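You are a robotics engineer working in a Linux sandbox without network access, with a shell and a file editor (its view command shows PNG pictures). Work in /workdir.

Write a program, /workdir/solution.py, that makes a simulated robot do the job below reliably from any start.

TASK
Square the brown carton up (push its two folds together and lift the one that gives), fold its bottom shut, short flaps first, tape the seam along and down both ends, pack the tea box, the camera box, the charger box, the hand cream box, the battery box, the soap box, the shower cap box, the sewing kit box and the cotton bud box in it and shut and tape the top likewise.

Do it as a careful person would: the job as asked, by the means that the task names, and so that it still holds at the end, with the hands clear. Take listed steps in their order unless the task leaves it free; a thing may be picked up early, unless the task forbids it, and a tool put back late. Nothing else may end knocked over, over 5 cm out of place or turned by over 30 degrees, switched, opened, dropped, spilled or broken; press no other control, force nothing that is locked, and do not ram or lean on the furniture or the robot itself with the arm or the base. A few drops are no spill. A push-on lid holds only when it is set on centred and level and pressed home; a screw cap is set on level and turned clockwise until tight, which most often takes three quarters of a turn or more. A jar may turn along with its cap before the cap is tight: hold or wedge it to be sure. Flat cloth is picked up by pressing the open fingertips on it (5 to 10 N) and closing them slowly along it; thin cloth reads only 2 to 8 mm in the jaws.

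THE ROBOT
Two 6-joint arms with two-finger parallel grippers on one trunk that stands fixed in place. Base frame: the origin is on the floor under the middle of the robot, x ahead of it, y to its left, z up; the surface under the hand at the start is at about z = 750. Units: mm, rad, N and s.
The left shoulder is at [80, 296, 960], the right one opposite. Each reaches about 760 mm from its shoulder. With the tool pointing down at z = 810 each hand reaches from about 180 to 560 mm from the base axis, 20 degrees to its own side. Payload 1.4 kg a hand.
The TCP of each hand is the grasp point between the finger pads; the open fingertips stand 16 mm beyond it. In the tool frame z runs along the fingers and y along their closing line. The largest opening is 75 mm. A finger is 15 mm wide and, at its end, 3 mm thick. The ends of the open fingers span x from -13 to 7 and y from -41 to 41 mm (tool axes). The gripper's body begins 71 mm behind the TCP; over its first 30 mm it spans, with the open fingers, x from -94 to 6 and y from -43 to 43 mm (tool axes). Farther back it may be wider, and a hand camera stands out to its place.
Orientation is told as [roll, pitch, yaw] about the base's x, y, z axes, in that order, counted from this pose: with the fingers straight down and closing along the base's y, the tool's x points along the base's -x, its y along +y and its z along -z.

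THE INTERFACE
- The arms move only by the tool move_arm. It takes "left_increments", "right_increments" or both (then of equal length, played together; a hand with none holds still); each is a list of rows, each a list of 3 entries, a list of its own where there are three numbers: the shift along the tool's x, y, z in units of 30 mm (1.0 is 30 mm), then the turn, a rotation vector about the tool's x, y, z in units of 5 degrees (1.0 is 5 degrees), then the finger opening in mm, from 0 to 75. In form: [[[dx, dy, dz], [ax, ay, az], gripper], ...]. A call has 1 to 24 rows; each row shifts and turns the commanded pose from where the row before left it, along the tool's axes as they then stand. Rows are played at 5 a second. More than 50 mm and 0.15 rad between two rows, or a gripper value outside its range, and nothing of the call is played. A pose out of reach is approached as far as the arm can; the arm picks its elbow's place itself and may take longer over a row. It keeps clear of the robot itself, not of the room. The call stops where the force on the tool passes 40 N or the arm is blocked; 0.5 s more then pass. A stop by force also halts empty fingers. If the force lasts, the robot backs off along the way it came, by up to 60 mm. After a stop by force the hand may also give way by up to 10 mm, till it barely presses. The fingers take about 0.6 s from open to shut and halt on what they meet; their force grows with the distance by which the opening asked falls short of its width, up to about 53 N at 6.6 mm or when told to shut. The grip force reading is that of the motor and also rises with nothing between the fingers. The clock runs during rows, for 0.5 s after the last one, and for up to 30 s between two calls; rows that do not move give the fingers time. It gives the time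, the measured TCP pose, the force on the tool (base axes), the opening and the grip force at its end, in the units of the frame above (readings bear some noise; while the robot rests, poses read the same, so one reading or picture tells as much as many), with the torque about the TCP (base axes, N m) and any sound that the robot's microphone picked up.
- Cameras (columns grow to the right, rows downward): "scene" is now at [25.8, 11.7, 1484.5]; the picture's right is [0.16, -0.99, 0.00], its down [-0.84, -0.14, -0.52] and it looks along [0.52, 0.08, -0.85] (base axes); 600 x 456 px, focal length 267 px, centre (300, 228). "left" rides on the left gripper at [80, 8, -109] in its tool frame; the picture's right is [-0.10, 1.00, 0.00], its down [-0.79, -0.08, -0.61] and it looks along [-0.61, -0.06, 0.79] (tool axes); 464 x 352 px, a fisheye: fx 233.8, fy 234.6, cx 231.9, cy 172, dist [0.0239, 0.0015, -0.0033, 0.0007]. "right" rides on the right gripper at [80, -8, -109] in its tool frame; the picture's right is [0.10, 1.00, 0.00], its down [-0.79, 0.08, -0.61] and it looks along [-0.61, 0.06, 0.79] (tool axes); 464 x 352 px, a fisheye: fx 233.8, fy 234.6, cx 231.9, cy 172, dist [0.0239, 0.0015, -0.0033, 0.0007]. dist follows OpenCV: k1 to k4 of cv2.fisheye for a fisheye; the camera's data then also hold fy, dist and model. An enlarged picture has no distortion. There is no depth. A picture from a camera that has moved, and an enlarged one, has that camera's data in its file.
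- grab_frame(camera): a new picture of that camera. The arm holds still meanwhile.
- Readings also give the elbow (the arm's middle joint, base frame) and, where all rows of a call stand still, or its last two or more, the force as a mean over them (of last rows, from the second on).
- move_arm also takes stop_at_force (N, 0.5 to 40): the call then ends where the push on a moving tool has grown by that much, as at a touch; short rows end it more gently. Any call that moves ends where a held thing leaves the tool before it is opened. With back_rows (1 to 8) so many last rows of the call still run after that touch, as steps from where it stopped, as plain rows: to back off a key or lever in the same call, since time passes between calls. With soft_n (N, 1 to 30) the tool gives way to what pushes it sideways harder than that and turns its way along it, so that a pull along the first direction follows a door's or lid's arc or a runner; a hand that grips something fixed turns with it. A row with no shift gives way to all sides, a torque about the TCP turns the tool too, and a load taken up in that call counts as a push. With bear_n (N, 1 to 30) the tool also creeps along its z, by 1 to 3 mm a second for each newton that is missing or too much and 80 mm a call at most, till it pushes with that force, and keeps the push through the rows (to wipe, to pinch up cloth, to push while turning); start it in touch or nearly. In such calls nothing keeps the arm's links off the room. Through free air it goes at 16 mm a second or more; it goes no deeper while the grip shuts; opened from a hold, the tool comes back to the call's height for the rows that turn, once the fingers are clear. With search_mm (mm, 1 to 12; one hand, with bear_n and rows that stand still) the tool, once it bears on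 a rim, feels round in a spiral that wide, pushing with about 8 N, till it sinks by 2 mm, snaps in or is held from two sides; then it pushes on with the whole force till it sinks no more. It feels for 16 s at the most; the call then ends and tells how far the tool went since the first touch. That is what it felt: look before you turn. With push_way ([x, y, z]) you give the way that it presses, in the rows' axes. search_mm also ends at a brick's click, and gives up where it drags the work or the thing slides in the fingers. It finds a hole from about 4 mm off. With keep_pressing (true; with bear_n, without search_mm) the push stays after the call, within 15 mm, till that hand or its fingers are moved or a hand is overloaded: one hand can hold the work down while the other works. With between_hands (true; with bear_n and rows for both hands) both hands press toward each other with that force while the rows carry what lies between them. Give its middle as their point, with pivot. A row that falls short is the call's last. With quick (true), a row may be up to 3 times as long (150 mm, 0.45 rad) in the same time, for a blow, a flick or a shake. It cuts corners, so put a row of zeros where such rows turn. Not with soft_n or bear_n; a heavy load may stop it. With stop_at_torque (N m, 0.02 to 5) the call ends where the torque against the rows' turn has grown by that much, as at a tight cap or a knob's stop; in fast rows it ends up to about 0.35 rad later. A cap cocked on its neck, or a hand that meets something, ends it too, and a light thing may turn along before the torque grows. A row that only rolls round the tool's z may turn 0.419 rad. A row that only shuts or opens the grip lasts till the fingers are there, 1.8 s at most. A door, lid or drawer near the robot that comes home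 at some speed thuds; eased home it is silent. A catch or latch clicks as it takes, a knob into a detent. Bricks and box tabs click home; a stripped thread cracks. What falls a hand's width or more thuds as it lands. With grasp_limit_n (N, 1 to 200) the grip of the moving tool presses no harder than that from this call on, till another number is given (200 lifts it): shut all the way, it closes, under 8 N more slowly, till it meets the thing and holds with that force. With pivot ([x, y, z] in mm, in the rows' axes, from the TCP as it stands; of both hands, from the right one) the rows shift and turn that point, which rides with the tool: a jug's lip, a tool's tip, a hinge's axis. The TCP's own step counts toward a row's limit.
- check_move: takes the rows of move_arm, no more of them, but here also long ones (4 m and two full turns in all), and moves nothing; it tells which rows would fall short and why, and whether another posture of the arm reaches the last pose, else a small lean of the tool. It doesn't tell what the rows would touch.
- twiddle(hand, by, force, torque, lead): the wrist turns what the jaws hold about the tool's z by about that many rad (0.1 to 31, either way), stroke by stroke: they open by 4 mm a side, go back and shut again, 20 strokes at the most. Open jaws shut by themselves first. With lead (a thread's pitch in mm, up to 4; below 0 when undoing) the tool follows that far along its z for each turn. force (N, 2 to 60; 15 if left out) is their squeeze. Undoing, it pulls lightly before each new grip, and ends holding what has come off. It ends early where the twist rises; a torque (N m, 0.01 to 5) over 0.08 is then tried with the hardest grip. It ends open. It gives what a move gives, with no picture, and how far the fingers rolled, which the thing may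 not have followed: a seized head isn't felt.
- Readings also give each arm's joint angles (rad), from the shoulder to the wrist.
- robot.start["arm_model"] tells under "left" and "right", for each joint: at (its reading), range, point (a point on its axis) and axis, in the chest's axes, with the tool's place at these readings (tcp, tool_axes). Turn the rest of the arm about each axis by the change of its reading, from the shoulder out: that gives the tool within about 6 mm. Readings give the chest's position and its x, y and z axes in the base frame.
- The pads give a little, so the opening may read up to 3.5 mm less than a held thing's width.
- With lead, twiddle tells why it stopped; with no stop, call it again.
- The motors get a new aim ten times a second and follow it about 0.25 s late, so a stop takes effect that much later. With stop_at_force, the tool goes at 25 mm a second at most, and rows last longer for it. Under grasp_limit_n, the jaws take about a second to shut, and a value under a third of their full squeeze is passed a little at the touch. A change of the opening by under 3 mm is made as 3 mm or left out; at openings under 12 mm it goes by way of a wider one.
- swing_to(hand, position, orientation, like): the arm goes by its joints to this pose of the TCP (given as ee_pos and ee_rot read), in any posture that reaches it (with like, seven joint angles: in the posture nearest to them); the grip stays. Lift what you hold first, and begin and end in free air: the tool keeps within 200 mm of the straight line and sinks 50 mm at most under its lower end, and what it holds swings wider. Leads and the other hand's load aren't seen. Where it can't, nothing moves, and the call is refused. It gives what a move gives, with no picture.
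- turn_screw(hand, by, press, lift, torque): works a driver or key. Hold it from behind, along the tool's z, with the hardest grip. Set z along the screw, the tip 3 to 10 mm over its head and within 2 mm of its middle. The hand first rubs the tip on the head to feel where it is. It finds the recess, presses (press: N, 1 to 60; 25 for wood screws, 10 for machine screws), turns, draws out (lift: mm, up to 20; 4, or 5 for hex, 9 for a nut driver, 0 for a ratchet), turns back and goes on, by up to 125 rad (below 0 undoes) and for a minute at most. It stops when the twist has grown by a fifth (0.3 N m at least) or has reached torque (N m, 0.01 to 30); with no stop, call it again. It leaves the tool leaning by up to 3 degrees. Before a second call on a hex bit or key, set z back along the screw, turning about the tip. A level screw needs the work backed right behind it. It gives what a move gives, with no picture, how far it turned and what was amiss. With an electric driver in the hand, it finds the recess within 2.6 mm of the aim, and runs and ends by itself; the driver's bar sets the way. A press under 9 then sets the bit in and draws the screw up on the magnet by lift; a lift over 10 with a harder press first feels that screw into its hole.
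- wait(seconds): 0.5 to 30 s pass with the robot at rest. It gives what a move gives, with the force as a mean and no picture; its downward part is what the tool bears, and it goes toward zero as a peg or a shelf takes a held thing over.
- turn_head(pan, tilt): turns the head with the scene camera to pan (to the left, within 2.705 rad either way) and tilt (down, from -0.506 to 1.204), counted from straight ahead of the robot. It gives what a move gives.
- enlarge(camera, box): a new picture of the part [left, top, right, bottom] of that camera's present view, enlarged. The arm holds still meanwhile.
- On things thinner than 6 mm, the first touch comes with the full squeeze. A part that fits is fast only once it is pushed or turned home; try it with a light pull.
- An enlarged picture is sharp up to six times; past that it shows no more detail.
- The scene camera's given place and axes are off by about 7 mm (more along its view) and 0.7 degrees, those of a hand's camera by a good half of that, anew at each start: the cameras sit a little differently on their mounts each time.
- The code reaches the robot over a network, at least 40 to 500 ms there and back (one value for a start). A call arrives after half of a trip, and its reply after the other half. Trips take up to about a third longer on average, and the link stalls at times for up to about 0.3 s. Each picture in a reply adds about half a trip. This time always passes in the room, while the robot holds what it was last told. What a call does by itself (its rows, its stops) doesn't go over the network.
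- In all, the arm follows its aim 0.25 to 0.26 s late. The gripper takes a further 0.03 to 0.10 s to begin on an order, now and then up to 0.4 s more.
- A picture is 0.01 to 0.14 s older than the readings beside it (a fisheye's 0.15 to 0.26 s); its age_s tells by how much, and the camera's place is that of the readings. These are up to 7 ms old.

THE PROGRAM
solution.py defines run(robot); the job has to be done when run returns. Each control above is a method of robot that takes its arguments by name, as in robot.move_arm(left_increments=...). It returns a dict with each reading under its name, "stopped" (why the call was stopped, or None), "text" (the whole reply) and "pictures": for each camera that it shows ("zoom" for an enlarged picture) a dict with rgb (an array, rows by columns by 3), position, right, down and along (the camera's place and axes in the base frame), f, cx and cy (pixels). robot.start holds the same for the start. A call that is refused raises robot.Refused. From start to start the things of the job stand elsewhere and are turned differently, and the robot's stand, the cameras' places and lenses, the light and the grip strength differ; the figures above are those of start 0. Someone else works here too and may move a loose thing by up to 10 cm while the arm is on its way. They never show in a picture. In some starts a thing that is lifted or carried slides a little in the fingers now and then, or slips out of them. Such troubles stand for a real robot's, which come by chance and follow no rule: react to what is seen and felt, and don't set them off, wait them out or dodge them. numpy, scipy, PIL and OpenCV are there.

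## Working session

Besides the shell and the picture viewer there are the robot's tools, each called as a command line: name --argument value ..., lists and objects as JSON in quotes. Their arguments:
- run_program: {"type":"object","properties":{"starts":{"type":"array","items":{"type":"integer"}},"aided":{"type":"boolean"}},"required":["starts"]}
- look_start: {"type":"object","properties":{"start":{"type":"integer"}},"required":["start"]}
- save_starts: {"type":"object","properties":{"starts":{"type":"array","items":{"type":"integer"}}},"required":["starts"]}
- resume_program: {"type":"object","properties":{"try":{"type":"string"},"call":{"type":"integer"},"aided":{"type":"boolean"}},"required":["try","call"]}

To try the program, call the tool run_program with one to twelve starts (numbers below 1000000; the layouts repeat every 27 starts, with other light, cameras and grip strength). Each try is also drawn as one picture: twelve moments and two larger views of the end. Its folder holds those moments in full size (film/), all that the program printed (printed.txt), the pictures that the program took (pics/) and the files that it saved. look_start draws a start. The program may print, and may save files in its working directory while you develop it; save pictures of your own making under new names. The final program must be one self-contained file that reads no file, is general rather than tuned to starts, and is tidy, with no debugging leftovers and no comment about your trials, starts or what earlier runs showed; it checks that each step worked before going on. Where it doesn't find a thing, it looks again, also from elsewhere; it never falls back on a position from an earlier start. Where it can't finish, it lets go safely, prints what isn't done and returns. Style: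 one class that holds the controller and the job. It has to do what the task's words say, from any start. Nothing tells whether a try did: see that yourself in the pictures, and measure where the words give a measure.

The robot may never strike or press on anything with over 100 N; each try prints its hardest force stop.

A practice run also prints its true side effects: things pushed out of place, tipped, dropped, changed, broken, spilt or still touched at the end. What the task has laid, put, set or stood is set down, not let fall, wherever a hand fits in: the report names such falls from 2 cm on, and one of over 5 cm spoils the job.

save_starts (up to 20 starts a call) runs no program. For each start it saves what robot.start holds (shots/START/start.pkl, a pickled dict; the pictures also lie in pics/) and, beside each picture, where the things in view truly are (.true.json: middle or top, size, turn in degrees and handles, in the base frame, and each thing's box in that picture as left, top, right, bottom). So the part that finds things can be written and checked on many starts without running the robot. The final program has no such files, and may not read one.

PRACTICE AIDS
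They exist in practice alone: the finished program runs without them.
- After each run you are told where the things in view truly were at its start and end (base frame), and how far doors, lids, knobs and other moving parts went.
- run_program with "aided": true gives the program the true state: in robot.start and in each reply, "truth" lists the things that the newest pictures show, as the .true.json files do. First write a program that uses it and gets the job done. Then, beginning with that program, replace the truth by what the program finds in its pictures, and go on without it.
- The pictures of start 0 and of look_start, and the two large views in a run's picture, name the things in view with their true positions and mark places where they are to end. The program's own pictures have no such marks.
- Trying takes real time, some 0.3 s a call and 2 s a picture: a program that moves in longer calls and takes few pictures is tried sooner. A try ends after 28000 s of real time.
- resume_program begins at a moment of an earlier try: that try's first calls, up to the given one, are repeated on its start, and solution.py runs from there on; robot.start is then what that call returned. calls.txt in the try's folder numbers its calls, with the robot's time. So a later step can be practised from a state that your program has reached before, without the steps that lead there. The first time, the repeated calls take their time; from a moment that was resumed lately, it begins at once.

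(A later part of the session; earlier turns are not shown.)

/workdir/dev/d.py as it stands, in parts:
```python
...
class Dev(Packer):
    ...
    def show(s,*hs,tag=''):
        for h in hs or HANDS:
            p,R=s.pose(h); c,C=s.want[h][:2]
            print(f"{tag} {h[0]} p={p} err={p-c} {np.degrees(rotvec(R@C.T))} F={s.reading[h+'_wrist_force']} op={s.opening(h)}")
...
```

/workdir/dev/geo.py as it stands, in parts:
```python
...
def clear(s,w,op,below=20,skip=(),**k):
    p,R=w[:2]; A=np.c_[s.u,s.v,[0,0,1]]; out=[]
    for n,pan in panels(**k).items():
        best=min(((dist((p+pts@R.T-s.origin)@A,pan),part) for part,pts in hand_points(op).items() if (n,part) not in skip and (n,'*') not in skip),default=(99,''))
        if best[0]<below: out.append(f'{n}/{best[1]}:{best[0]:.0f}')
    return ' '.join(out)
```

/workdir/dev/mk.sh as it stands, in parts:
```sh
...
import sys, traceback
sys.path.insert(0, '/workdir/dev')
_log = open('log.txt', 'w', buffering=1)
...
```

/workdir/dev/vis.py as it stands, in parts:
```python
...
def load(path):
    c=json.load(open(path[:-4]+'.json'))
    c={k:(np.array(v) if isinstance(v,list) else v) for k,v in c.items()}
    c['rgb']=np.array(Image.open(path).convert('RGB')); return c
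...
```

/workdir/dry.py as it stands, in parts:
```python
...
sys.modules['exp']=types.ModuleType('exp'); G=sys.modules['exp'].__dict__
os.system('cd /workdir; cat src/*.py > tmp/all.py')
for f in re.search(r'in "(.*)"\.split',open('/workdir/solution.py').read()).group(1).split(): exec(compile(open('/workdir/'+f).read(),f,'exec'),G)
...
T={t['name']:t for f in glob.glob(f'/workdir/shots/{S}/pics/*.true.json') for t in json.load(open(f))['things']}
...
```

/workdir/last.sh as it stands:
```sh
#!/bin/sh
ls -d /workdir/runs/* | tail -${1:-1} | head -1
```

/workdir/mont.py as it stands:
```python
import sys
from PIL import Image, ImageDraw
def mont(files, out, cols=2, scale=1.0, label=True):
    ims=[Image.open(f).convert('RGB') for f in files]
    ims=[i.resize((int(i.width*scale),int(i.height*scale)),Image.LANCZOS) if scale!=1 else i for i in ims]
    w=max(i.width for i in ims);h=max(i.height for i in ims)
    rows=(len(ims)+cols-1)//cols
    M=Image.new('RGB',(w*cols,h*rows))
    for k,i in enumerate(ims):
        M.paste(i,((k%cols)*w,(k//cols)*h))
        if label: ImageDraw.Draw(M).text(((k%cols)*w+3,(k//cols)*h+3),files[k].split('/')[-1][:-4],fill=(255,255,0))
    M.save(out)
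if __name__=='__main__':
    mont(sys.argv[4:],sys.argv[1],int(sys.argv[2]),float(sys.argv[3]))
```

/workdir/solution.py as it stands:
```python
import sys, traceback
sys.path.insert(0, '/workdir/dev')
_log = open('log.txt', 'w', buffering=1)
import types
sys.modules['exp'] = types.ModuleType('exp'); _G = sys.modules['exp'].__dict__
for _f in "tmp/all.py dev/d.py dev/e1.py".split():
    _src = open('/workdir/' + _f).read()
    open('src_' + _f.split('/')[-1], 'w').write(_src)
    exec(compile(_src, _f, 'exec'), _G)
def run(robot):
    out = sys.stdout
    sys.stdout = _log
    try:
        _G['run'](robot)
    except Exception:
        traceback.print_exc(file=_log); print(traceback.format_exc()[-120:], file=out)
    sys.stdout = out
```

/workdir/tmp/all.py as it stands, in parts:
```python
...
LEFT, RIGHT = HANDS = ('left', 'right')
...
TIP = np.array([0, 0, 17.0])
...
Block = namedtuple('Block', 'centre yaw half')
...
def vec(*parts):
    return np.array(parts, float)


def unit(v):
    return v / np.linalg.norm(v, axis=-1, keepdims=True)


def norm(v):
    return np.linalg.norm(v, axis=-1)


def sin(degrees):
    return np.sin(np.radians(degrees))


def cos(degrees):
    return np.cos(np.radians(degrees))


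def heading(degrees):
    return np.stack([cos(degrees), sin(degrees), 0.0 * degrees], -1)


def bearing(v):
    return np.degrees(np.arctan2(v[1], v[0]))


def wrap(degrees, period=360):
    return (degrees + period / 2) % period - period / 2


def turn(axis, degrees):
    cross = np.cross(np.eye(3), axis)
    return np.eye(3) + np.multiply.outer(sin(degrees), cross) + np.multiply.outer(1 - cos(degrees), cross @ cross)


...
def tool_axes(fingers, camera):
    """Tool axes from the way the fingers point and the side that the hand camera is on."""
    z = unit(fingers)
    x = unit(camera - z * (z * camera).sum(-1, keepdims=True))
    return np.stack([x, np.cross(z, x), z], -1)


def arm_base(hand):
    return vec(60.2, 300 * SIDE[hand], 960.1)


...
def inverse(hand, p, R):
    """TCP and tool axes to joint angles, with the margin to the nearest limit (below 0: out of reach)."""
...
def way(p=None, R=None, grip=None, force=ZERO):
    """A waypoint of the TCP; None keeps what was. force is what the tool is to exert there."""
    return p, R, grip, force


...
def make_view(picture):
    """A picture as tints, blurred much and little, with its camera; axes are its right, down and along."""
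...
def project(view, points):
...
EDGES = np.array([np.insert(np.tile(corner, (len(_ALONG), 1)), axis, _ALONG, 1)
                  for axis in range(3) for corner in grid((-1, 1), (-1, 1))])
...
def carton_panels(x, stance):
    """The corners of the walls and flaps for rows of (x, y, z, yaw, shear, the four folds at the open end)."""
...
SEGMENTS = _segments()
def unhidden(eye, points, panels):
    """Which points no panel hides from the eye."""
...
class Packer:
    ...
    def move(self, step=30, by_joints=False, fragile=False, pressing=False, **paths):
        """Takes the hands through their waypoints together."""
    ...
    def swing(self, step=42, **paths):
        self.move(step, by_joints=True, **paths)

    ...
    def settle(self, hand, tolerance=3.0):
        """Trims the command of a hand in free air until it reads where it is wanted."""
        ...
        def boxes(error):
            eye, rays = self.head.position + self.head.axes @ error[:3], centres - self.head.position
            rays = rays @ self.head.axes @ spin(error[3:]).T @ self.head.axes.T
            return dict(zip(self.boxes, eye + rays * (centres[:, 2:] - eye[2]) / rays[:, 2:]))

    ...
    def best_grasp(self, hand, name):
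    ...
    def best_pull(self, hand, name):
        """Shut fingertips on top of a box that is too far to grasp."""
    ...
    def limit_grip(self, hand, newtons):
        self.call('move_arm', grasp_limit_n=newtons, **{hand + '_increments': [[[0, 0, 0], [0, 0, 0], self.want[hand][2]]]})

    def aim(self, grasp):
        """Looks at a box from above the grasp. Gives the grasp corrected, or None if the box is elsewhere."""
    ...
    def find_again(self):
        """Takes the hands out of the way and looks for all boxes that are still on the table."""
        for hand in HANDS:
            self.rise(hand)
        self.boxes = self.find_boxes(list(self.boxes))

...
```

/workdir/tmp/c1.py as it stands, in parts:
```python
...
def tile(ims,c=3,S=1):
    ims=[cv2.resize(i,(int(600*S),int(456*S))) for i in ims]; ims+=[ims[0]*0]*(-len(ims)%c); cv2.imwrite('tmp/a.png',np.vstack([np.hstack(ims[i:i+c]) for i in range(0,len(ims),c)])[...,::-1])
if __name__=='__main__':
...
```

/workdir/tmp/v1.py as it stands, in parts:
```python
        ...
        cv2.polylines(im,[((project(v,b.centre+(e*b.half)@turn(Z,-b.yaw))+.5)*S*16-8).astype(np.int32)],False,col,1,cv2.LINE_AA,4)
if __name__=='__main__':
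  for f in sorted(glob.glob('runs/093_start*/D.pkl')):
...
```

run_program --starts '[2,5]' --aided true

```text
start 2: the program ran to its end; ended at 647 s after 402 calls; force stops 4, the hardest at 40 N; side effects: none; picture: runs/095_start2/film.png
truly, at the start (base frame, mm): tea box middle [472.0, 274.0, 773.0], turned 117.0 degrees; brown carton inside top [455.0, -137.0, 838.0], turned -83.0 degrees; camera box middle [668.0, 70.0, 772.0], turned 149.0 degrees; charger box middle [589.0, 296.0, 767.0], turned -136.0 degrees; hand cream box middle [507.0, 61.0, 768.0], turned 39.0 degrees; battery box middle [697.0, -161.0, 764.0], turned -80.0 degrees; soap box middle [404.0, 134.0, 762.0], turned -99.0 degrees; shower cap box middle [693.0, -30.0, 762.0], turned 91.0 degrees; sewing kit box middle [715.0, 159.0, 760.0], turned 148.0 degrees; brown carton left bottom flap middle [406.0, -108.0, 759.0], turned to 0.0 degrees (shut 90.0, open 0.0); brown carton front bottom flap middle [406.0, -143.0, 752.0], turned to 0.0 degrees (shut 90.0, open 0.0); brown carton left wall middle [495.0, -96.0, 759.0], turned to 2.0 degrees (shut 90.0, open 0.0); brown carton back bottom flap middle [428.0, -311.0, 762.0], turned to 0.0 degrees (shut 90.0, open 0.0); brown carton back wall middle [521.0, -300.0, 762.0], turned to 178.0 degrees (shut 90.0, open 0.0); brown carton left top flap middle [584.0, -85.0, 759.0], turned to 0.0 degrees (shut 90.0, open 0.0); brown carton front top flap middle [592.0, -119.0, 752.0], turned to 0.0 degrees (shut 90.0, open 0.0)
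truly, at the end (base frame, mm): brown carton middle [499.0, -131.0, 752.0], turned -83.0 degrees; tea box middle [472.0, 274.0, 773.0], turned 117.0 degrees; brown carton inside top [455.0, -137.0, 838.0], turned -83.0 degrees; camera box middle [683.0, 362.0, 772.0], turned -174.0 degrees; charger box middle [589.0, 296.0, 767.0], turned -136.0 degrees; hand cream box middle [412.0, 358.0, 768.0], turned 10.0 degrees; battery box middle [536.0, 360.0, 764.0], turned 39.0 degrees; soap box middle [404.0, 134.0, 762.0], turned -99.0 degrees; shower cap box middle [695.0, -30.0, 762.0], turned 91.0 degrees; sewing kit box middle [684.0, 238.0, 760.0], turned -174.0 degrees; cotton bud box middle [731.0, -290.0, 761.0], turned -51.0 degrees; brown carton left top flap middle [584.0, -85.0, 759.0], turned to 0.0 degrees (shut 90.0, open 0.0); brown carton front top flap middle [592.0, -119.0, 752.0], turned to 0.0 degrees (shut 90.0, open 0.0); brown carton left wall middle [495.0, -96.0, 759.0], turned to 2.0 degrees (shut 90.0, open 0.0); brown carton left bottom flap middle [406.0, -108.0, 759.0], turned to 0.0 degrees (shut 90.0, open 0.0); brown carton front bottom flap middle [406.0, -143.0, 752.0], turned to 0.0 degrees (shut 90.0, open 0.0)
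truly, parts that move: brown carton left bottom flap turns from 90 (shut) to 0 (open) degrees: 0 at the start, 0 to 0 on the way, 0 at the end; brown carton front bottom flap turns from 90 (shut) to 0 (open) degrees: 0 at the start, 0 to 0 on the way, 0 at the end; brown carton left wall turns from 90 (shut) to 0 (open) degrees: 2 at the start, 2 to 2 on the way, 2 at the end; brown carton back bottom flap turns from 90 (shut) to 0 (open) degrees: 0 at the start, 0 to 0 on the way, 0 at the end; brown carton back wall turns from 90 (shut) to 0 (open) degrees: 178 at the start, 178 to 178 on the way, 178 at the end; brown carton left top flap turns from 90 (shut) to 0 (open) degrees: 0 at the start, 0 to 0 on the way, 0 at the end; brown carton front top flap turns from 90 (shut) to 0 (open) degrees: 0 at the start, 0 to 0 on the way, 0 at the end; brown carton back top flap turns from 90 (shut) to 0 (open) degrees: 0 at the start, 0 to 0 on the way, 0 at the end
1.py", line 4, in run
  File "tmp/all.py", line 1308, in clear_work_area
RuntimeError: the boxes cannot be cleared away

start 5: the program ran to its end; ended at 584 s after 341 calls; force stops 0; side effects: none; picture: runs/095_start5/film.png
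truly, at the start (base frame, mm): tea box middle [450.0, 295.0, 773.0], turned 16.0 degrees; brown carton inside top [475.0, -110.0, 838.0], turned -90.0 degrees; camera box middle [707.0, 6.0, 772.0], turned 1.0 degrees; charger box middle [509.0, 62.0, 767.0], turned 10.0 degrees; hand cream box middle [760.0, 132.0, 768.0], turned 138.0 degrees; battery box middle [719.0, -132.0, 764.0], turned 14.0 degrees; soap box middle [669.0, 229.0, 762.0], turned 69.0 degrees; shower cap box middle [549.0, 205.0, 762.0], turned 172.0 degrees; sewing kit box middle [412.0, 80.0, 760.0], turned 104.0 degrees; cotton bud box middle [737.0, -273.0, 761.0], turned -125.0 degrees; brown carton front bottom flap middle [426.0, -110.0, 752.0], turned to 0.0 degrees (shut 90.0, open 0.0); brown carton left bottom flap middle [430.0, -75.0, 759.0], turned to 0.0 degrees (shut 90.0, open 0.0); brown carton back bottom flap middle [426.0, -280.0, 762.0], turned to 0.0 degrees (shut 90.0, open 0.0); brown carton left wall middle [520.0, -75.0, 759.0], turned to 2.0 degrees (shut 90.0, open 0.0); brown carton back wall middle [520.0, -280.0, 762.0], turned to 178.0 degrees (shut 90.0, open 0.0); brown carton left top flap middle [610.0, -75.0, 759.0], turned to 0.0 degrees (shut 90.0, open 0.0)
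truly, at the end (base frame, mm): brown carton middle [520.0, -110.0, 752.0], turned -90.0 degrees; tea box middle [450.0, 295.0, 773.0], turned 16.0 degrees; brown carton inside top [475.0, -110.0, 838.0], turned -90.0 degrees; camera box middle [709.0, 6.0, 772.0], turned 1.0 degrees; charger box middle [589.0, 294.0, 767.0], turned -1.0 degrees; hand cream box middle [760.0, 132.0, 768.0], turned 138.0 degrees; battery box middle [719.0, -132.0, 764.0], turned 14.0 degrees; soap box middle [669.0, 229.0, 762.0], turned 69.0 degrees; shower cap box middle [549.0, 205.0, 762.0], turned 172.0 degrees; sewing kit box middle [581.0, 376.0, 760.0], turned -171.0 degrees; cotton bud box middle [737.0, -273.0, 761.0], turned -125.0 degrees; brown carton left top flap middle [610.0, -75.0, 759.0], turned to 0.0 degrees (shut 90.0, open 0.0); brown carton front top flap middle [614.0, -110.0, 752.0], turned to 0.0 degrees (shut 90.0, open 0.0); brown carton left wall middle [520.0, -75.0, 759.0], turned to 2.0 degrees (shut 90.0, open 0.0); brown carton left bottom flap middle [430.0, -75.0, 759.0], turned to 0.0 degrees (shut 90.0, open 0.0); brown carton front bottom flap middle [426.0, -110.0, 752.0], turned to 0.0 degrees (shut 90.0, open 0.0)
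truly, parts that move: brown carton front bottom flap turns from 90 (shut) to 0 (open) degrees: 0 at the start, 0 to 0 on the way, 0 at the end; brown carton left bottom flap turns from 90 (shut) to 0 (open) degrees: 0 at the start, 0 to 0 on the way, 0 at the end; brown carton back bottom flap turns from 90 (shut) to 0 (open) degrees: 0 at the start, 0 to 0 on the way, 0 at the end; brown carton left wall turns from 90 (shut) to 0 (open) degrees: 2 at the start, 2 to 2 on the way, 2 at the end; brown carton back wall turns from 90 (shut) to 0 (open) degrees: 178 at the start, 178 to 178 on the way, 178 at the end; brown carton left top flap turns from 90 (shut) to 0 (open) degrees: 0 at the start, 0 to 0 on the way, 0 at the end; brown carton back top flap turns from 90 (shut) to 0 (open) degrees: 0 at the start, 0 to 0 on the way, 0 at the end; brown carton right bottom flap turns from 90 (shut) to 0 (open) degrees: -0 at the start, -0 to -0 on the way, -0 at the end
1.py", line 4, in run
  File "tmp/all.py", line 1308, in clear_work_area
RuntimeError: the boxes cannot be cleared away
```

```bash
cd /workdir && for d in runs/095_start*; do echo $d; tail -n +7 $d/log.txt | cut -c1-200; done
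```

```text
runs/095_start2
--ck 27 stock t 40.6
32 hand  l grasp c=0 pitch=75 at=[502.  61. 768.] d=[-2. -0. -1.],0 sc=1.6 true=[-7. -1. -1.],-1 tilt=0
    err pick [ 5. -2.  7.] op 57.0
    err put [4. 0. 5.] op 35.0
49 camer l grasp c=3 pitch=46 at=[663.  70. 773.] d=[ 1.  1. -0.],-0 sc=2.0 true=[-4.  1.  0.],-0 tilt=0
    err pick [-2. -1. -4.] op 49.0
    err put [ 2.  1. 11.] op 49.0
64 sewin l grasp c=8 pitch=46 at=[709. 159. 760.] d=[ 3.  4. -0.],-0 sc=2.5 true=[-3.  4. -0.],0 tilt=0
    err put [1. 1. 9.] op 39.9
83 batte r grasp c=20 pitch=46 at=[ 691. -160.  764.] d=[ 2. -0. -2.],1 sc=2.3 true=[-3.  0. -2.],-1 tilt=0
    err put [1. 1. 6.] op 59.7
100 batte l grasp c=14 pitch=58 at=[ 488. -101.  776.] d=[ 1. -2. -0.],1 sc=2.5 true=[-4. -3.  2.],-0 tilt=2
    err put [-0. -1.  4.] op 44.8
120 showe r pull c=20 pitch=42 at=[687. -30. 762.] d=[ 3. -1. -3.],0 sc=1.5 true=[-3. -1. -3.],-1 tilt=0
129 showe l pull c=15 pitch=36 at=[662. -43. 762.] d=[-7. 17.  1.],-14 sc=0.8 true=[-38.   4.   1.],-15 tilt=0
132 showe l pull c=17 pitch=39 at=[655. -26. 762.] d=[32. -6. -3.],15 sc=1.7 true=[-6. -2. -3.],-0 tilt=0
137 showe r pull c=19 pitch=42 at=[687. -32. 762.] d=[ 4.  2. -1.],-1 sc=1.5 true=[-2. -0. -1.],-1 tilt=0
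147 showe l pull c=15 pitch=36 at=[663. -42. 762.] d=[26. 12.  2.],1 sc=1.6 true=[-4. -0.  2.],0 tilt=0
152 showe r pull c=22 pitch=39 at=[689. -30. 762.] d=[ 2.  1. -1.],-1 sc=1.4 true=[-2.  0. -1.],-1 tilt=0
160 showe l pull c=15 pitch=36 at=[663. -42. 762.] d=[26. 11.  3.],1 sc=1.7 true=[-4. -1.  3.],0 tilt=0
165 showe r pull c=21 pitch=42 at=[689. -31. 762.] d=[ 1.  1. -2.],-1 sc=1.5 true=[-3.  0. -2.],-1 tilt=0
172 showe l pull c=15 pitch=36 at=[662. -42. 762.] d=[-7. 14.  0.],-15 sc=0.8 true=[-38.   3.   0.],-16 tilt=0
183 showe r pull c=20 pitch=42 at=[687. -30. 762.] d=[ 3. -0. -1.],-0 sc=1.5 true=[-3. -0. -1.],-1 tilt=0
STOP 187 stopped in row 8 (right hand): the force on the tool passed its limit at 40 N (the readings are from after the
193 showe l pull c=15 pitch=36 at=[662. -42. 762.] d=[26. 12.  2.],1 sc=1.7 true=[-4.  0.  2.],0 tilt=0
198 showe r pull c=22 pitch=39 at=[689. -30. 762.] d=[ 1. -0. -2.],-1 sc=1.5 true=[-3.  0. -2.],-1 tilt=0
206 showe l pull c=15 pitch=36 at=[662. -41. 762.] d=[27. 12.  2.],1 sc=1.7 true=[-4.  1.  2.],0 tilt=0
211 showe r pull c=22 pitch=39 at=[689. -29. 762.] d=[ 1. -0. -1.],-1 sc=1.5 true=[-3.  1. -1.],-1 tilt=0
STOP 213 stopped in row 9 (right hand): the force on the tool passed its limit at 40 N (the readings are from after the
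219 showe l pull c=15 pitch=36 at=[663. -41. 762.] d=[27. 12.  3.],1 sc=1.7 true=[-4.  1.  3.],0 tilt=0
224 showe r pull c=22 pitch=39 at=[689. -29. 762.] d=[ 0. -1. -1.],-1 sc=1.5 true=[-3. -0. -1.],-1 tilt=0
231 showe l pull c=15 pitch=36 at=[662. -42. 762.] d=[-19.  29.   8.],-16 sc=0.8 true=[-50.  17.   8.],-17 tilt=0
234 showe l grasp c=21 pitch=42 at=[643. -13. 762.] d=[-5. -6.  1.],6 sc=1.0 true=[-54.  11.   1.],-11 tilt=0
    err pick [-1.  2. -3.] op 74.9
    err pick [-1.  3. -9.] op 0.0
252 showe r pull c=20 pitch=42 at=[687. -30. 762.] d=[ 3.  0. -2.],-1 sc=1.5 true=[-2.  1. -2.],-1 tilt=0
262 showe l pull c=15 pitch=36 at=[663. -41. 762.] d=[26. 12.  2.],1 sc=1.7 true=[-5.  0.  2.],-0 tilt=0
267 showe r pull c=22 pitch=39 at=[689. -30. 762.] d=[ 3. -1. -1.],-1 sc=1.5 true=[-2. -0. -1.],-1 tilt=0
275 showe l pull c=15 pitch=36 at=[664. -42. 762.] d=[25. 13.  3.],1 sc=1.7 true=[-5.  1.  3.],0 tilt=0
280 showe r pull c=22 pitch=39 at=[689. -29. 762.] d=[ 1.  0. -2.],-1 sc=1.5 true=[-4.  1. -2.],-1 tilt=0
290 showe l pull c=15 pitch=36 at=[663. -41. 762.] d=[27. 10.  3.],1 sc=1.7 true=[-4. -0.  3.],0 tilt=0
295 showe r pull c=22 pitch=39 at=[690. -30. 762.] d=[ 2. -1. -1.],-1 sc=1.5 true=[-2. -1. -1.],-1 tilt=0
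303 showe l pull c=15 pitch=36 at=[664. -42. 762.] d=[26. 12.  2.],2 sc=1.7 true=[-4. -0.  2.],0 tilt=0
308 showe r pull c=22 pitch=39 at=[690. -30. 762.] d=[ 2.  2. -0.],-1 sc=1.5 true=[-2.  1. -0.],-1 tilt=0
STOP 313 stopped in row 8 (right hand): the force on the tool passed its limit at 40 N (the readings are from after the
319 showe l pull c=15 pitch=36 at=[665. -41. 762.] d=[25. 11.  3.],1 sc=1.7 true=[-4.  0.  3.],0 tilt=0
324 showe r pull c=22 pitch=39 at=[690. -30. 762.] d=[ 2. -2. -2.],-1 sc=1.5 true=[-2. -1. -2.],-1 tilt=0
332 showe l pull c=15 pitch=36 at=[664. -43. 762.] d=[26. 13.  2.],1 sc=1.7 true=[-4. -0.  2.],0 tilt=0
337 showe r pull c=22 pitch=39 at=[690. -30. 762.] d=[ 1.  0. -1.],-1 sc=1.5 true=[-3. -0. -1.],-1 tilt=0
345 showe l pull c=15 pitch=36 at=[664. -42. 762.] d=[26. 12.  2.],1 sc=1.7 true=[-4. -0.  2.],-0 tilt=0
350 showe r pull c=22 pitch=39 at=[690. -30. 762.] d=[ 2.  1. -1.],-1 sc=1.5 true=[-2.  1. -1.],-1 tilt=0
360 showe l pull c=15 pitch=36 at=[664. -41. 762.] d=[25. 11.  3.],2 sc=1.7 true=[-4.  0.  3.],0 tilt=0
365 showe r pull c=22 pitch=39 at=[690. -30. 762.] d=[ 2.  1. -2.],-1 sc=1.5 true=[-3.  1. -2.],-1 tilt=0
374 showe l pull c=15 pitch=36 at=[664. -41. 762.] d=[26. 13.  3.],1 sc=1.7 true=[-5.  2.  3.],0 tilt=0
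379 showe r pull c=22 pitch=39 at=[690. -28. 762.] d=[ 1. -1. -1.],-1 sc=1.5 true=[-3.  1. -1.],-1 tilt=0
STOP 382 stopped in row 9 (right hand): the force on the tool passed its limit at 40 N (the readings are from after the
388 showe l pull c=15 pitch=36 at=[664. -41. 762.] d=[26. 11.  3.],1 sc=1.7 true=[-5.  0.  3.],0 tilt=0
393 showe r pull c=22 pitch=39 at=[690. -30. 762.] d=[ 2.  1. -1.],-1 sc=1.5 true=[-3.  1. -1.],-1 tilt=0
401 showe l pull c=15 pitch=36 at=[664. -41. 762.] d=[26. 11.  3.],1 sc=1.7 true=[-5.  0.  3.],0 tilt=0
--ck 402 cleared t 647.1
Traceback (most recent call last):
  File "solution.py", line 14, in run
    _G['run'](robot)
    ~~~~~~~~~^^^^^^^
  File "dev/e1.py", line 4, in run
  File "tmp/all.py", line 1308, in clear_work_area
RuntimeError: the boxes cannot be cleared away
runs/095_start5
--ck 27 stock t 49.1
32 sewin l grasp c=0 pitch=75 at=[415.  79. 760.] d=[-0. -0. -1.],1 sc=2.4 true=[ 3. -1. -1.],-0 tilt=0
    err put [3. 0. 6.] op 38.9
47 charg l grasp c=3 pitch=75 at=[513.  61. 767.] d=[-2.  1.  1.],0 sc=1.5 true=[2. 0. 1.],0 tilt=0
    err pick [-7.  3. -3.] op 69.8
    err pick [-9.  4. -7.] op 47.5
    err put [ 5. -0. 11.] op 47.5
64 camer l pull c=15 pitch=32 at=[712.   5. 773.] d=[-2.  5.  3.],-0 sc=1.2 true=[2. 4. 3.],-1 tilt=0
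72 camer l grasp c=11 pitch=42 at=[667.  29. 773.] d=[ 20. -23. -10.],-1 sc=1.4 true=[-21.  -1. -10.],-2 tilt=0
75 camer l pull c=15 pitch=32 at=[687.   5. 773.] d=[24.  2.  3.],2 sc=1.7 true=[3. 1. 4.],-1 tilt=0
78 camer l pull c=15 pitch=32 at=[711.   7. 773.] d=[ 1. -0.  4.],-0 sc=1.7 true=[4. 1. 5.],-1 tilt=0
84 camer l grasp c=11 pitch=42 at=[667.  27. 773.] d=[ 43. -21. -20.],-0 sc=1.5 true=[  2.  -0. -19.],-1 tilt=0
93 camer l pull c=15 pitch=32 at=[712.   5. 773.] d=[-0.  5.  4.],0 sc=1.6 true=[5. 4. 5.],-1 tilt=0
99 camer l grasp c=11 pitch=42 at=[668.  30. 773.] d=[ 44. -24. -20.],-1 sc=1.5 true=[  5.  -1. -19.],-1 tilt=0
108 camer l pull c=15 pitch=32 at=[712.   5. 773.] d=[0. 3. 4.],-0 sc=1.6 true=[5. 3. 5.],-1 tilt=0
114 camer l grasp c=11 pitch=42 at=[667.  29. 773.] d=[ 43. -24. -19.],-1 sc=1.5 true=[  4.  -1. -19.],-2 tilt=0
123 camer l pull c=15 pitch=32 at=[712.   5. 773.] d=[0. 4. 5.],-0 sc=1.6 true=[5. 3. 5.],-1 tilt=0
129 camer l grasp c=11 pitch=42 at=[667.  29. 773.] d=[ 44. -24. -18.],-1 sc=1.6 true=[  4.  -1. -18.],-2 tilt=0
138 camer l pull c=15 pitch=32 at=[712.   5. 773.] d=[0. 4. 5.],-1 sc=1.7 true=[5. 3. 5.],-1 tilt=0
146 camer l grasp c=11 pitch=42 at=[667.  29. 773.] d=[ 22. -24. -14.],-1 sc=1.3 true=[-18.  -1. -13.],-2 tilt=0
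149 camer l pull c=15 pitch=32 at=[689.   5. 773.] d=[21.  4.  0.],2 sc=1.3 true=[3. 3. 1.],-0 tilt=0
155 camer l grasp c=11 pitch=42 at=[667.  28. 773.] d=[ 43. -22. -22.],-1 sc=1.5 true=[  3.  -0. -21.],-1 tilt=0
164 camer l pull c=15 pitch=32 at=[712.   5. 773.] d=[0. 4. 5.],-0 sc=1.6 true=[5. 3. 5.],-1 tilt=0
170 camer l grasp c=11 pitch=42 at=[667.  29. 773.] d=[ 48. -25. -20.],-1 sc=1.5 true=[  8.  -2. -19.],-2 tilt=0
179 camer l pull c=15 pitch=32 at=[712.   5. 772.] d=[1. 3. 5.],-0 sc=1.6 true=[6. 3. 5.],-1 tilt=0
184 camer l grasp c=11 pitch=42 at=[667.  29. 772.] d=[ 44. -24. -20.],-2 sc=1.5 true=[  3.  -1. -19.],-3 tilt=0
193 camer l pull c=15 pitch=32 at=[712.   5. 773.] d=[1. 3. 5.],-0 sc=1.6 true=[4. 3. 5.],-1 tilt=0
198 camer l grasp c=11 pitch=42 at=[667.  29. 773.] d=[ 43. -24. -20.],-2 sc=1.5 true=[  3.  -1. -19.],-3 tilt=0
207 camer l pull c=15 pitch=32 at=[712.   5. 772.] d=[1. 3. 5.],-0 sc=1.6 true=[5. 3. 5.],-1 tilt=0
212 camer l grasp c=11 pitch=42 at=[667.  29. 772.] d=[ 47. -24. -19.],-1 sc=1.5 true=[  6.  -1. -19.],-2 tilt=0
221 camer l pull c=15 pitch=32 at=[712.   5. 772.] d=[1. 3. 4.],-0 sc=1.6 true=[5. 2. 5.],-1 tilt=0
229 camer l grasp c=11 pitch=42 at=[667.  29. 772.] d=[ 46. -24. -22.],-0 sc=1.5 true=[  6.  -1. -21.],-2 tilt=0
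238 camer l pull c=15 pitch=32 at=[712.   5. 773.] d=[0. 5. 5.],0 sc=1.5 true=[4. 4. 5.],-1 tilt=0
244 camer l grasp c=11 pitch=42 at=[668.  30. 773.] d=[ 26. -24. -14.],-1 sc=1.4 true=[-13.   0. -13.],-2 tilt=0
247 camer l pull c=15 pitch=32 at=[694.   6. 773.] d=[18.  1.  5.],1 sc=1.7 true=[5. 1. 5.],-1 tilt=0
253 camer l grasp c=11 pitch=42 at=[667.  27. 773.] d=[ 47. -22. -20.],0 sc=1.6 true=[  6.  -1. -19.],-1 tilt=0
262 camer l pull c=15 pitch=32 at=[712.   5. 772.] d=[1. 3. 5.],-0 sc=1.7 true=[5. 2. 5.],-1 tilt=0
267 camer l grasp c=11 pitch=42 at=[667.  29. 772.] d=[ 29. -24. -15.],-2 sc=1.4 true=[-11.  -1. -14.],-3 tilt=0
270 camer l pull c=15 pitch=32 at=[697.   5. 772.] d=[15.  2.  5.],2 sc=1.7 true=[4. 1. 5.],-1 tilt=0
276 camer l grasp c=11 pitch=42 at=[667.  27. 772.] d=[ 44. -23. -18.],-1 sc=1.6 true=[  3.  -2. -17.],-2 tilt=0
279 camer l pull c=15 pitch=32 at=[711.   4. 772.] d=[1. 3. 4.],1 sc=1.7 true=[4. 1. 5.],-1 tilt=0
286 camer l grasp c=11 pitch=42 at=[667.  28. 772.] d=[ 45. -22. -19.],0 sc=1.5 true=[  4.  -1. -19.],-1 tilt=0
295 camer l pull c=15 pitch=32 at=[713.   5. 773.] d=[-0.  3.  5.],-0 sc=1.6 true=[5. 2. 6.],-1 tilt=0
303 camer l grasp c=11 pitch=42 at=[667.  28. 773.] d=[ 27. -24. -15.],-2 sc=1.4 true=[-14.  -1. -14.],-3 tilt=0
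306 camer l pull c=15 pitch=32 at=[694.   5. 773.] d=[18.  2.  1.],2 sc=1.6 true=[4. 0. 2.],-1 tilt=0
314 camer l grasp c=11 pitch=42 at=[667.  27. 773.] d=[ 18. -22.  -9.],-0 sc=1.4 true=[-24.  -1.  -8.],-2 tilt=0
317 camer l pull c=15 pitch=32 at=[685.   5. 773.] d=[28.  2.  4.],1 sc=1.7 true=[4. 0. 4.],-1 tilt=0
320 camer l pull c=15 pitch=32 at=[713.   6. 773.] d=[0. 0. 5.],-0 sc=1.7 true=[4. 1. 5.],-1 tilt=0
326 camer l grasp c=11 pitch=42 at=[667.  27. 773.] d=[ 45. -23. -18.],-0 sc=1.6 true=[  3.  -2. -18.],-1 tilt=0
335 camer l pull c=15 pitch=32 at=[713.   5. 772.] d=[-1.  4.  4.],-0 sc=1.6 true=[4. 3. 5.],-1 tilt=0
--ck 341 cleared t 582.9
Traceback (most recent call last):
  File "solution.py", line 14, in run
    _G['run'](robot)
    ~~~~~~~~~^^^^^^^
  File "dev/e1.py", line 4, in run
  File "tmp/all.py", line 1308, in clear_work_area
RuntimeError: the boxes cannot be cleared away
```

```bash
cd /workdir && cat > dev/off.py <<'E'
import sys,os,json,glob,pickle,time,types,numpy as np
sys.path.insert(0,'/workdir/dev'); os.chdir('/workdir'); os.system('cat src/*.py > tmp/all.py')
sys.modules['exp']=types.ModuleType('exp'); exec(compile(open('tmp/all.py').read(),'tmp/all.py','exec'),sys.modules['exp'].__dict__)
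from exp import *
np.set_printoptions(precision=1,suppress=True,linewidth=200)
def kept(f):
    (c,pic,pos,axes,clear),tint,a=pickle.load(open(glob.glob(f)[0],'rb')); v=make_view(pic); h,w=v.clear.shape
    return v._replace(position=pos,axes=axes,clear=np.unpackbits(clear)[:h*w].reshape(h,w).astype(np.float32)),pic['rgb'].copy(),tint,a
def poly(im,v,l,col): cv2.polylines(im,[(np.clip(project(v,l),-2000,2000)*16).astype(np.int32)],False,col,1,cv2.LINE_AA,4)
def drawbox(im,v,b,col=(0,255,0)):
    for e in EDGES:
        e=e.copy(); k=np.flatnonzero(e[3].round(3)==0)[0]; e[:,k]/=.8; poly(im,v,b.centre+(e*b.half)@turn(Z,-b.yaw),col)
def drawc(im,v,x,st,col=(0,255,0)):
    P=carton_panels(x[None],st)[0]; L=SEGMENTS@P.reshape(48,3)
    for l in L[unhidden(v.position,L,P).all(1)]: poly(im,v,l,col)
def tile(ims,c=3,S=1):
    ims=[cv2.resize(i,(int(600*S),int(456*S))) for i in ims]; ims+=[ims[0]*0]*(-len(ims)%c); cv2.imwrite('tmp/a.png',np.vstack([np.hstack(ims[i:i+c]) for i in range(0,len(ims),c)])[...,::-1])
def showv(fs,c=3,S=.8):
    ims=[]
    for f in fs:
        v,im,tt,a=kept(f); k=glob.glob(f)[0]; im[v.clear<1]=im[v.clear<1]*.7+[40,0,0]
        if k.endswith('box.pkl'):
            drawbox(im,v,a[2])
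            if a[3]: drawbox(im,v,Block(vec(*a[3]['centre']),a[3]['yaw'],a[1].half),(255,0,255))
        elif k.endswith('carton.pkl'): drawc(im,v,a[2],a[0])
        elif k.endswith('gun.pkl'):
            for l in a[0]: poly(im,v,l,(0,255,0))
        cv2.putText(im,k.split('/')[-2][4:]+k.split('/')[-1][1:6],(3,15),0,.5,(255,255,0)); ims.append(im)
    tile(ims,c,S)
if __name__=='__main__': showv([f'runs/{sys.argv[1]}*{a.split(":")[0]}/v_{int(a.split(":")[1]):04d}_*' for a in sys.argv[2:]])
E
python3 dev/off.py 095 t5:78 t5:84 t2:120; grep -n "^ *8[0-4]\b" runs/095_start5/calls.txt | cut -c1-200 | head
```

```text
80:80 135.2 s move_arm
81:81 139.5 s move_arm
82:82 141.7 s move_arm
83:83 143.0 s move_arm
84:84 143.4 s grab_frame
```

View /workdir/tmp/a.png

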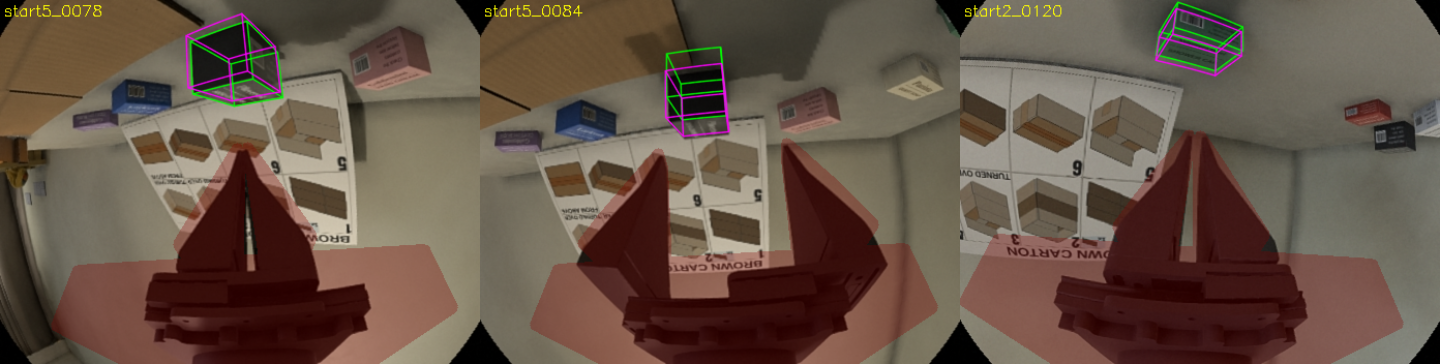

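```bash
cd /workdir
cat > dev/e1.py <<'E'
def run(robot):
    s=Dev(robot,(95,27,'t5')); h=RIGHT
    def tb(n):
        s.pic(h); t=s.T[n+' box']; print('   box',t['centre'],t['yaw'],t.get('tilt')); 
    for n,F,op,roll in (('battery',9,0,0),('battery',6,14,0),('cotton bud',5,50,30),('battery',5,50,-30)):
        g=None
        while not g: g=s.aim(s.best_pull(h,n))
        b=s.boxes[n]; out=unit((b.centre-arm_base(h))*(1,1,0)); tip=g.p+g.R@(TIP+6*X)
        R=g.R@turn(Z,roll); c=TIP+6*X+Y*op/2*np.sign(R[2,1])*(roll!=0); p=tip-R@c; sh=-35*out
        s.move(right=way(p+35*Z,R,op)); s.move(right=way(p+15*Z)); s.settle(h,2); s.contact[h]=c
        s.move(8,pressing=True,right=[way(p),way(force=-F*Z)]); s.show(h,tag=f'{n} {F} {op} {roll}'); s.pic(h)
        s.move(8,pressing=True,right=way(p+sh,force=-F*Z-.4*F*out)); s.show(h)
        s.move(8,pressing=True,right=[way(),way(p+sh+40*Z)]); s.contact[h]=TIP; tb(n); s.find_again()
E
python3 dry.py 5
```

```text
   box [719.0, -132.0, 764.0] 14.0 0
   box [719.0, -132.0, 764.0] 14.0 0
   box [737.0, -273.0, 761.0] -125.0 0
   box [719.0, -132.0, 764.0] 14.0 0
dry ok
```

resume_program --try "095_start5" --call 27 --aided true

```text
start 5: the program ran to its end; ended at 158 s after 74 calls; force stops 0; side effects: none; picture: runs/096_start5/film.png
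truly, at the start (base frame, mm): tea box middle [450.0, 295.0, 773.0], turned 16.0 degrees; brown carton inside top [475.0, -110.0, 838.0], turned -90.0 degrees; camera box middle [707.0, 6.0, 772.0], turned 1.0 degrees; charger box middle [509.0, 62.0, 767.0], turned 10.0 degrees; hand cream box middle [760.0, 132.0, 768.0], turned 138.0 degrees; battery box middle [719.0, -132.0, 764.0], turned 14.0 degrees; soap box middle [669.0, 229.0, 762.0], turned 69.0 degrees; shower cap box middle [549.0, 205.0, 762.0], turned 172.0 degrees; sewing kit box middle [412.0, 80.0, 760.0], turned 104.0 degrees; cotton bud box middle [737.0, -273.0, 761.0], turned -125.0 degrees; brown carton front bottom flap middle [426.0, -110.0, 752.0], turned to 0.0 degrees (shut 90.0, open 0.0); brown carton left bottom flap middle [430.0, -75.0, 759.0], turned to 0.0 degrees (shut 90.0, open 0.0); brown carton back bottom flap middle [426.0, -280.0, 762.0], turned to 0.0 degrees (shut 90.0, open 0.0); brown carton left wall middle [520.0, -75.0, 759.0], turned to 2.0 degrees (shut 90.0, open 0.0); brown carton back wall middle [520.0, -280.0, 762.0], turned to 178.0 degrees (shut 90.0, open 0.0); brown carton left top flap middle [610.0, -75.0, 759.0], turned to 0.0 degrees (shut 90.0, open 0.0)
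truly, at the end (base frame, mm): brown carton middle [507.0, -113.0, 752.0], turned -89.0 degrees; tea box middle [450.0, 295.0, 773.0], turned 16.0 degrees; brown carton inside top [463.0, -115.0, 839.0], turned -89.0 degrees; camera box middle [707.0, 6.0, 772.0], turned 1.0 degrees; charger box middle [509.0, 62.0, 767.0], turned 10.0 degrees; hand cream box middle [760.0, 132.0, 768.0], turned 138.0 degrees; battery box middle [719.0, -132.0, 764.0], turned 14.0 degrees; soap box middle [669.0, 229.0, 762.0], turned 69.0 degrees; shower cap box middle [549.0, 205.0, 762.0], turned 172.0 degrees; sewing kit box middle [412.0, 80.0, 760.0], turned 104.0 degrees; cotton bud box middle [737.0, -273.0, 761.0], turned -125.0 degrees; brown carton back bottom flap middle [418.0, -286.0, 762.0], turned to 0.0 degrees (shut 90.0, open 0.0); brown carton back wall middle [511.0, -283.0, 762.0], turned to 178.0 degrees (shut 90.0, open 0.0); blue tape gun middle [516.0, -468.0, 779.0], turned 5.0 degrees; brown carton front bottom flap middle [413.0, -116.0, 752.0], turned to 0.0 degrees (shut 90.0, open 0.0); brown carton left bottom flap middle [416.0, -81.0, 759.0], turned to 0.0 degrees (shut 90.0, open 0.0)
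truly, parts that move: brown carton front bottom flap turns from 90 (shut) to 0 (open) degrees: 0 at the start, 0 to 0 on the way, 0 at the end; brown carton left bottom flap turns from 90 (shut) to 0 (open) degrees: 0 at the start, 0 to 0 on the way, 0 at the end; brown carton back bottom flap turns from 90 (shut) to 0 (open) degrees: 0 at the start, 0 to 0 on the way, 0 at the end; brown carton left wall turns from 90 (shut) to 0 (open) degrees: 2 at the start, 2 to 2 on the way, 2 at the end; brown carton back wall turns from 90 (shut) to 0 (open) degrees: 178 at the start, 178 to 178 on the way, 178 at the end; brown carton left top flap turns from 90 (shut) to 0 (open) degrees: 0 at the start, 0 to 0.5 on the way, 0.4 at the end; brown carton back top flap turns from 90 (shut) to 0 (open) degrees: 0 at the start, 0 to 0 on the way, 0 at the end; brown carton front top flap turns from 90 (shut) to 0 (open) degrees: 0 at the start, -0.1 to 0 on the way, -0 at the end
```

```bash
cd /workdir && d=$(./last.sh); cut -c1-200 $d/log.txt; python3 mont.py tmp/a.png 4 0.9 $(ls $d/pics/*right.png | awk 'NR%3==2')
```

```text
30 batte r pull c=15 pitch=39 at=[ 724. -133.  764.] d=[8. 1. 2.],1 sc=2.3 true=[13.  0.  2.],0 tilt=0
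battery 9 0 0 r p=[ 721.  -135.7  798. ] err=[ 2.8 -0.3  2.9] [ 0.1 -0.8  0.1] F=[0.1, 1.0, 9.7] op=0.0
 r p=[ 664.9 -149.3  765.9] err=[-19.3  -5.4 -29.1] [-1.2  5.3  0.3] F=[-1.2, 1.0, 6.8] op=0.0
   box [719.0, -132.0, 764.0] 14.0 0
47 batte r pull c=15 pitch=39 at=[ 724. -133.  764.] d=[8. 1. 1.],1 sc=2.3 true=[13.  0.  1.],-0 tilt=0
battery 6 14 0 r p=[ 719.9 -133.3  798.8] err=[1.7 2.1 4. ] [ 0.  -0.8  0.3] F=[-10.1, -2.5, 8.9] op=14.0
 r p=[ 667.  -148.8  767.4] err=[-17.3  -4.9 -27.3] [-1.   4.7  0.2] F=[2.2, -0.3, 3.9] op=14.0
   box [719.0, -132.0, 764.0] 14.0 0
66 cotto r pull c=20 pitch=42 at=[ 742. -274.  761.] d=[7. 1. 0.],1 sc=1.8 true=[12.  0.  0.],1 tilt=0
cotton bud 5 50 30 r p=[ 730.  -298.7  781.9] err=[1.9 0.1 3.5] [ 0.  -0.8 -0. ] F=[-3.2, 0.1, 6.8] op=50.0
 r p=[ 695.7 -298.8  775.6] err=[ 2.6  1.4 -2.8] [-0.8 -0.7  0.6] F=[9.3, -0.3, 1.0] op=49.7
   box [737.0, -273.0, 761.0] -125.0 0
85 batte r pull c=15 pitch=39 at=[ 724. -133.  764.] d=[8. 1. 2.],1 sc=2.3 true=[13.  0.  2.],-0 tilt=0
battery 5 50 -30 r p=[ 701.  -114.1  786.2] err=[-2.4 -0.5  1.7] [-0.   0.7  0.3] F=[3.2, 1.3, 5.3] op=50.8
 r p=[ 666.2 -122.6  779.7] err=[-3.3 -0.4 -4.9] [ 0.9  1.3 -0.3] F=[6.8, 1.6, 1.2] op=50.0
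   box [719.0, -132.0, 764.0] 14.0 0
```

View /workdir/tmp/a.png

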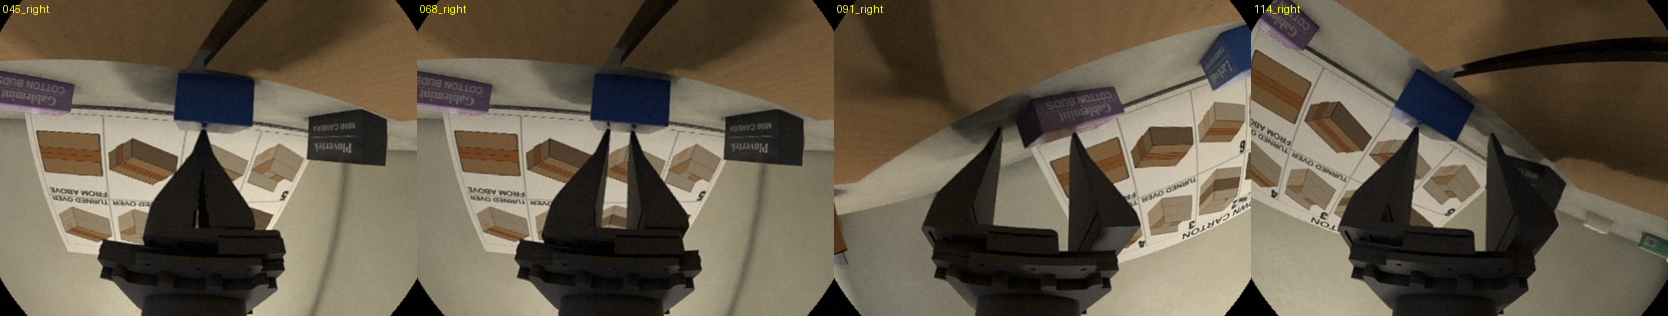

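```bash
cd /workdir && cat > tmp/f1.py <<'E'
exec(open('dev/off.py').read().split('if __name__')[0])
def layout(s): return {t['name']:t for f in glob.glob(f'shots/{s}/pics/*.true.json') for t in json.load(open(f))['things']}
for p in (20,25,30,34,38,42,46):
    o=[]
    for roll,z in((0,757),(0,775),(90,765)):
        r=np.arange(640,800.); R=tool_axes(X*cos(p)-Z*sin(p),-X)@turn(Z,roll); tip=arm_base(LEFT)*[1,1,0]+np.outer(r,X)+z*Z
        o.append(r[inverse(LEFT,tip-R@(TIP+6*X*(roll==0)),np.broadcast_to(R,(160,3,3)))[1]>0.02].max())
    print(p,o,'cam over tip',round(95*0+(118+17)*sin(p)-(87-6)*cos(p)-22))
for s in range(14):
    T=layout(s); o=[]
    for n in BOXES:
        t=T.get(n+' box')
        if not t: o.append(n+'?'); continue
        c=vec(*t['centre']); d=min([(norm((c-arm_base(h))[:2]),h) for h in HANDS])
        if d[0]>660: o.append(f"{n[:4]}({c[0]:.0f},{c[1]:.0f}) {d[1][0]}{d[0]:.0f} sk{wrap(t['yaw']-bearing(c-arm_base(d[1])),180):.0f}")
    print(s,'; '.join(o))
E
python3 tmp/f1.py
```

```text
20 [np.float64(754.0), np.float64(756.0), np.float64(763.0)] cam over tip -52
25 [np.float64(743.0), np.float64(745.0), np.float64(758.0)] cam over tip -38
30 [np.float64(731.0), np.float64(731.0), np.float64(751.0)] cam over tip -25
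34 [np.float64(719.0), np.float64(719.0), np.float64(743.0)] cam over tip -14
38 [np.float64(706.0), np.float64(706.0), np.float64(733.0)] cam over tip -3
42 [np.float64(691.0), np.float64(691.0), np.float64(723.0)] cam over tip 8
46 [np.float64(676.0), np.float64(675.0), np.float64(711.0)] cam over tip 19
0 
1 batt(711,-104) r680 sk-20; show(713,95) l684 sk3
2 show(693,-30) r688 sk68; sewi(715,159) l670 sk-20; cotton bud?
3 batt(681,-39) r673 sk74; show(693,107) l662 sk-72
4 
5 came(707,6) l710 sk25; hand(760,132) l720 sk-29; batt(719,-132) r680 sk-0; cott(737,-273) r677 sk53
6 batt(754,67) l732 sk40; cott(718,-39) r708 sk-88
7 
8 batt(703,-87) r677 sk-40
9 
10 batt(759,-95) r728 sk35; sewi(697,114) l663 sk30; cott(735,-188) r684 sk44
11 
12 
13 hand(716,-38) r706 sk-90; soap(703,85) l678 sk65; show(744,204) l691 sk75
```

```bash
cd /workdir && cat > dev/e1.py <<'E'
def run(robot):
    s=Dev(robot,(95,27,'t5')); h=LEFT; s.limit_grip(h,12)
    def tb(n):
        s.pic(h); t=s.T[n+' box']; print('   box',t['centre'],t['yaw'],t.get('tilt')); 
    def seen(n):
        g=s.best_grasp(h,n); g=s.best_pull(h,n) if g.cost>500 else g; q=s.aim(g); b=s.boxes[n]; tb(n)
        return b._replace(centre=b.centre+Z*((q.p-g.p)[2] if q else 0))
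    def top(n,tip,R,c,op,F,sh):
        p=tip-R@c; s.swing(left=way(p+50*Z,R,op)); s.move(left=way(p+15*Z)); s.settle(h,2); s.contact[h]=c
        s.move(8,pressing=True,left=[way(p),way(force=-F*Z)]); s.show(h,tag=n); s.pic(h)
        s.move(8,pressing=True,left=way(p+sh,force=-F*Z+.4*F*unit(sh))); s.show(h)
        s.move(8,pressing=True,left=[way(),way(p+sh+50*Z)]); s.contact[h]=TIP; tb(n)
    b=seen('sewing kit'); top('sewing kit',b.centre+b.half[2]*Z,tool_axes(-Z,-X),TIP,0,6,-18*X)
    b=seen('charger'); o=heading(b.yaw if cos(b.yaw)>0 else b.yaw+180); R=tool_axes(o*cos(40)-Z*sin(40),-o)@turn(Z,90)
    top('charger',b.centre+b.half[2]*Z-o*16,R,TIP+Y*17*np.sign(R[2,1]),34,5,-14*o)
    for n,sk,pitch,d in(('shower cap',40,42,20),('camera',None,34,None)):
        b=seen(n); r=(b.centre-arm_base(h))*(1,1,0)
        if sk: o=heading(wrap(b.yaw,180)-sk); tip=b.centre-o*(b.half[0]*cos(sk)+b.half[1]*sin(sk)-d); tip[2]=b.centre[2]-2
        else: o=unit(r); tip=b.centre+o*(716-norm(r))+4*Z
        R=tool_axes(o*cos(pitch)-Z*sin(pitch),-o); p=tip-R@(TIP+6*X)
        s.swing(left=way(p+55*Z-30*o,R,75)); s.move(left=way(p+38*Z)); s.settle(h,2); s.move(10,left=way(p)); s.show(h,tag=n)
        s.move(left=way(grip=0)); s.show(h); tb(n); s.move(10,left=way(p-45*o)); s.show(h); tb(n); s.move(left=[way(grip=75),way(p-45*o+60*Z)]); tb(n)
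E
python3 dry.py 5 | grep -v box
```

```text
dry ok
```

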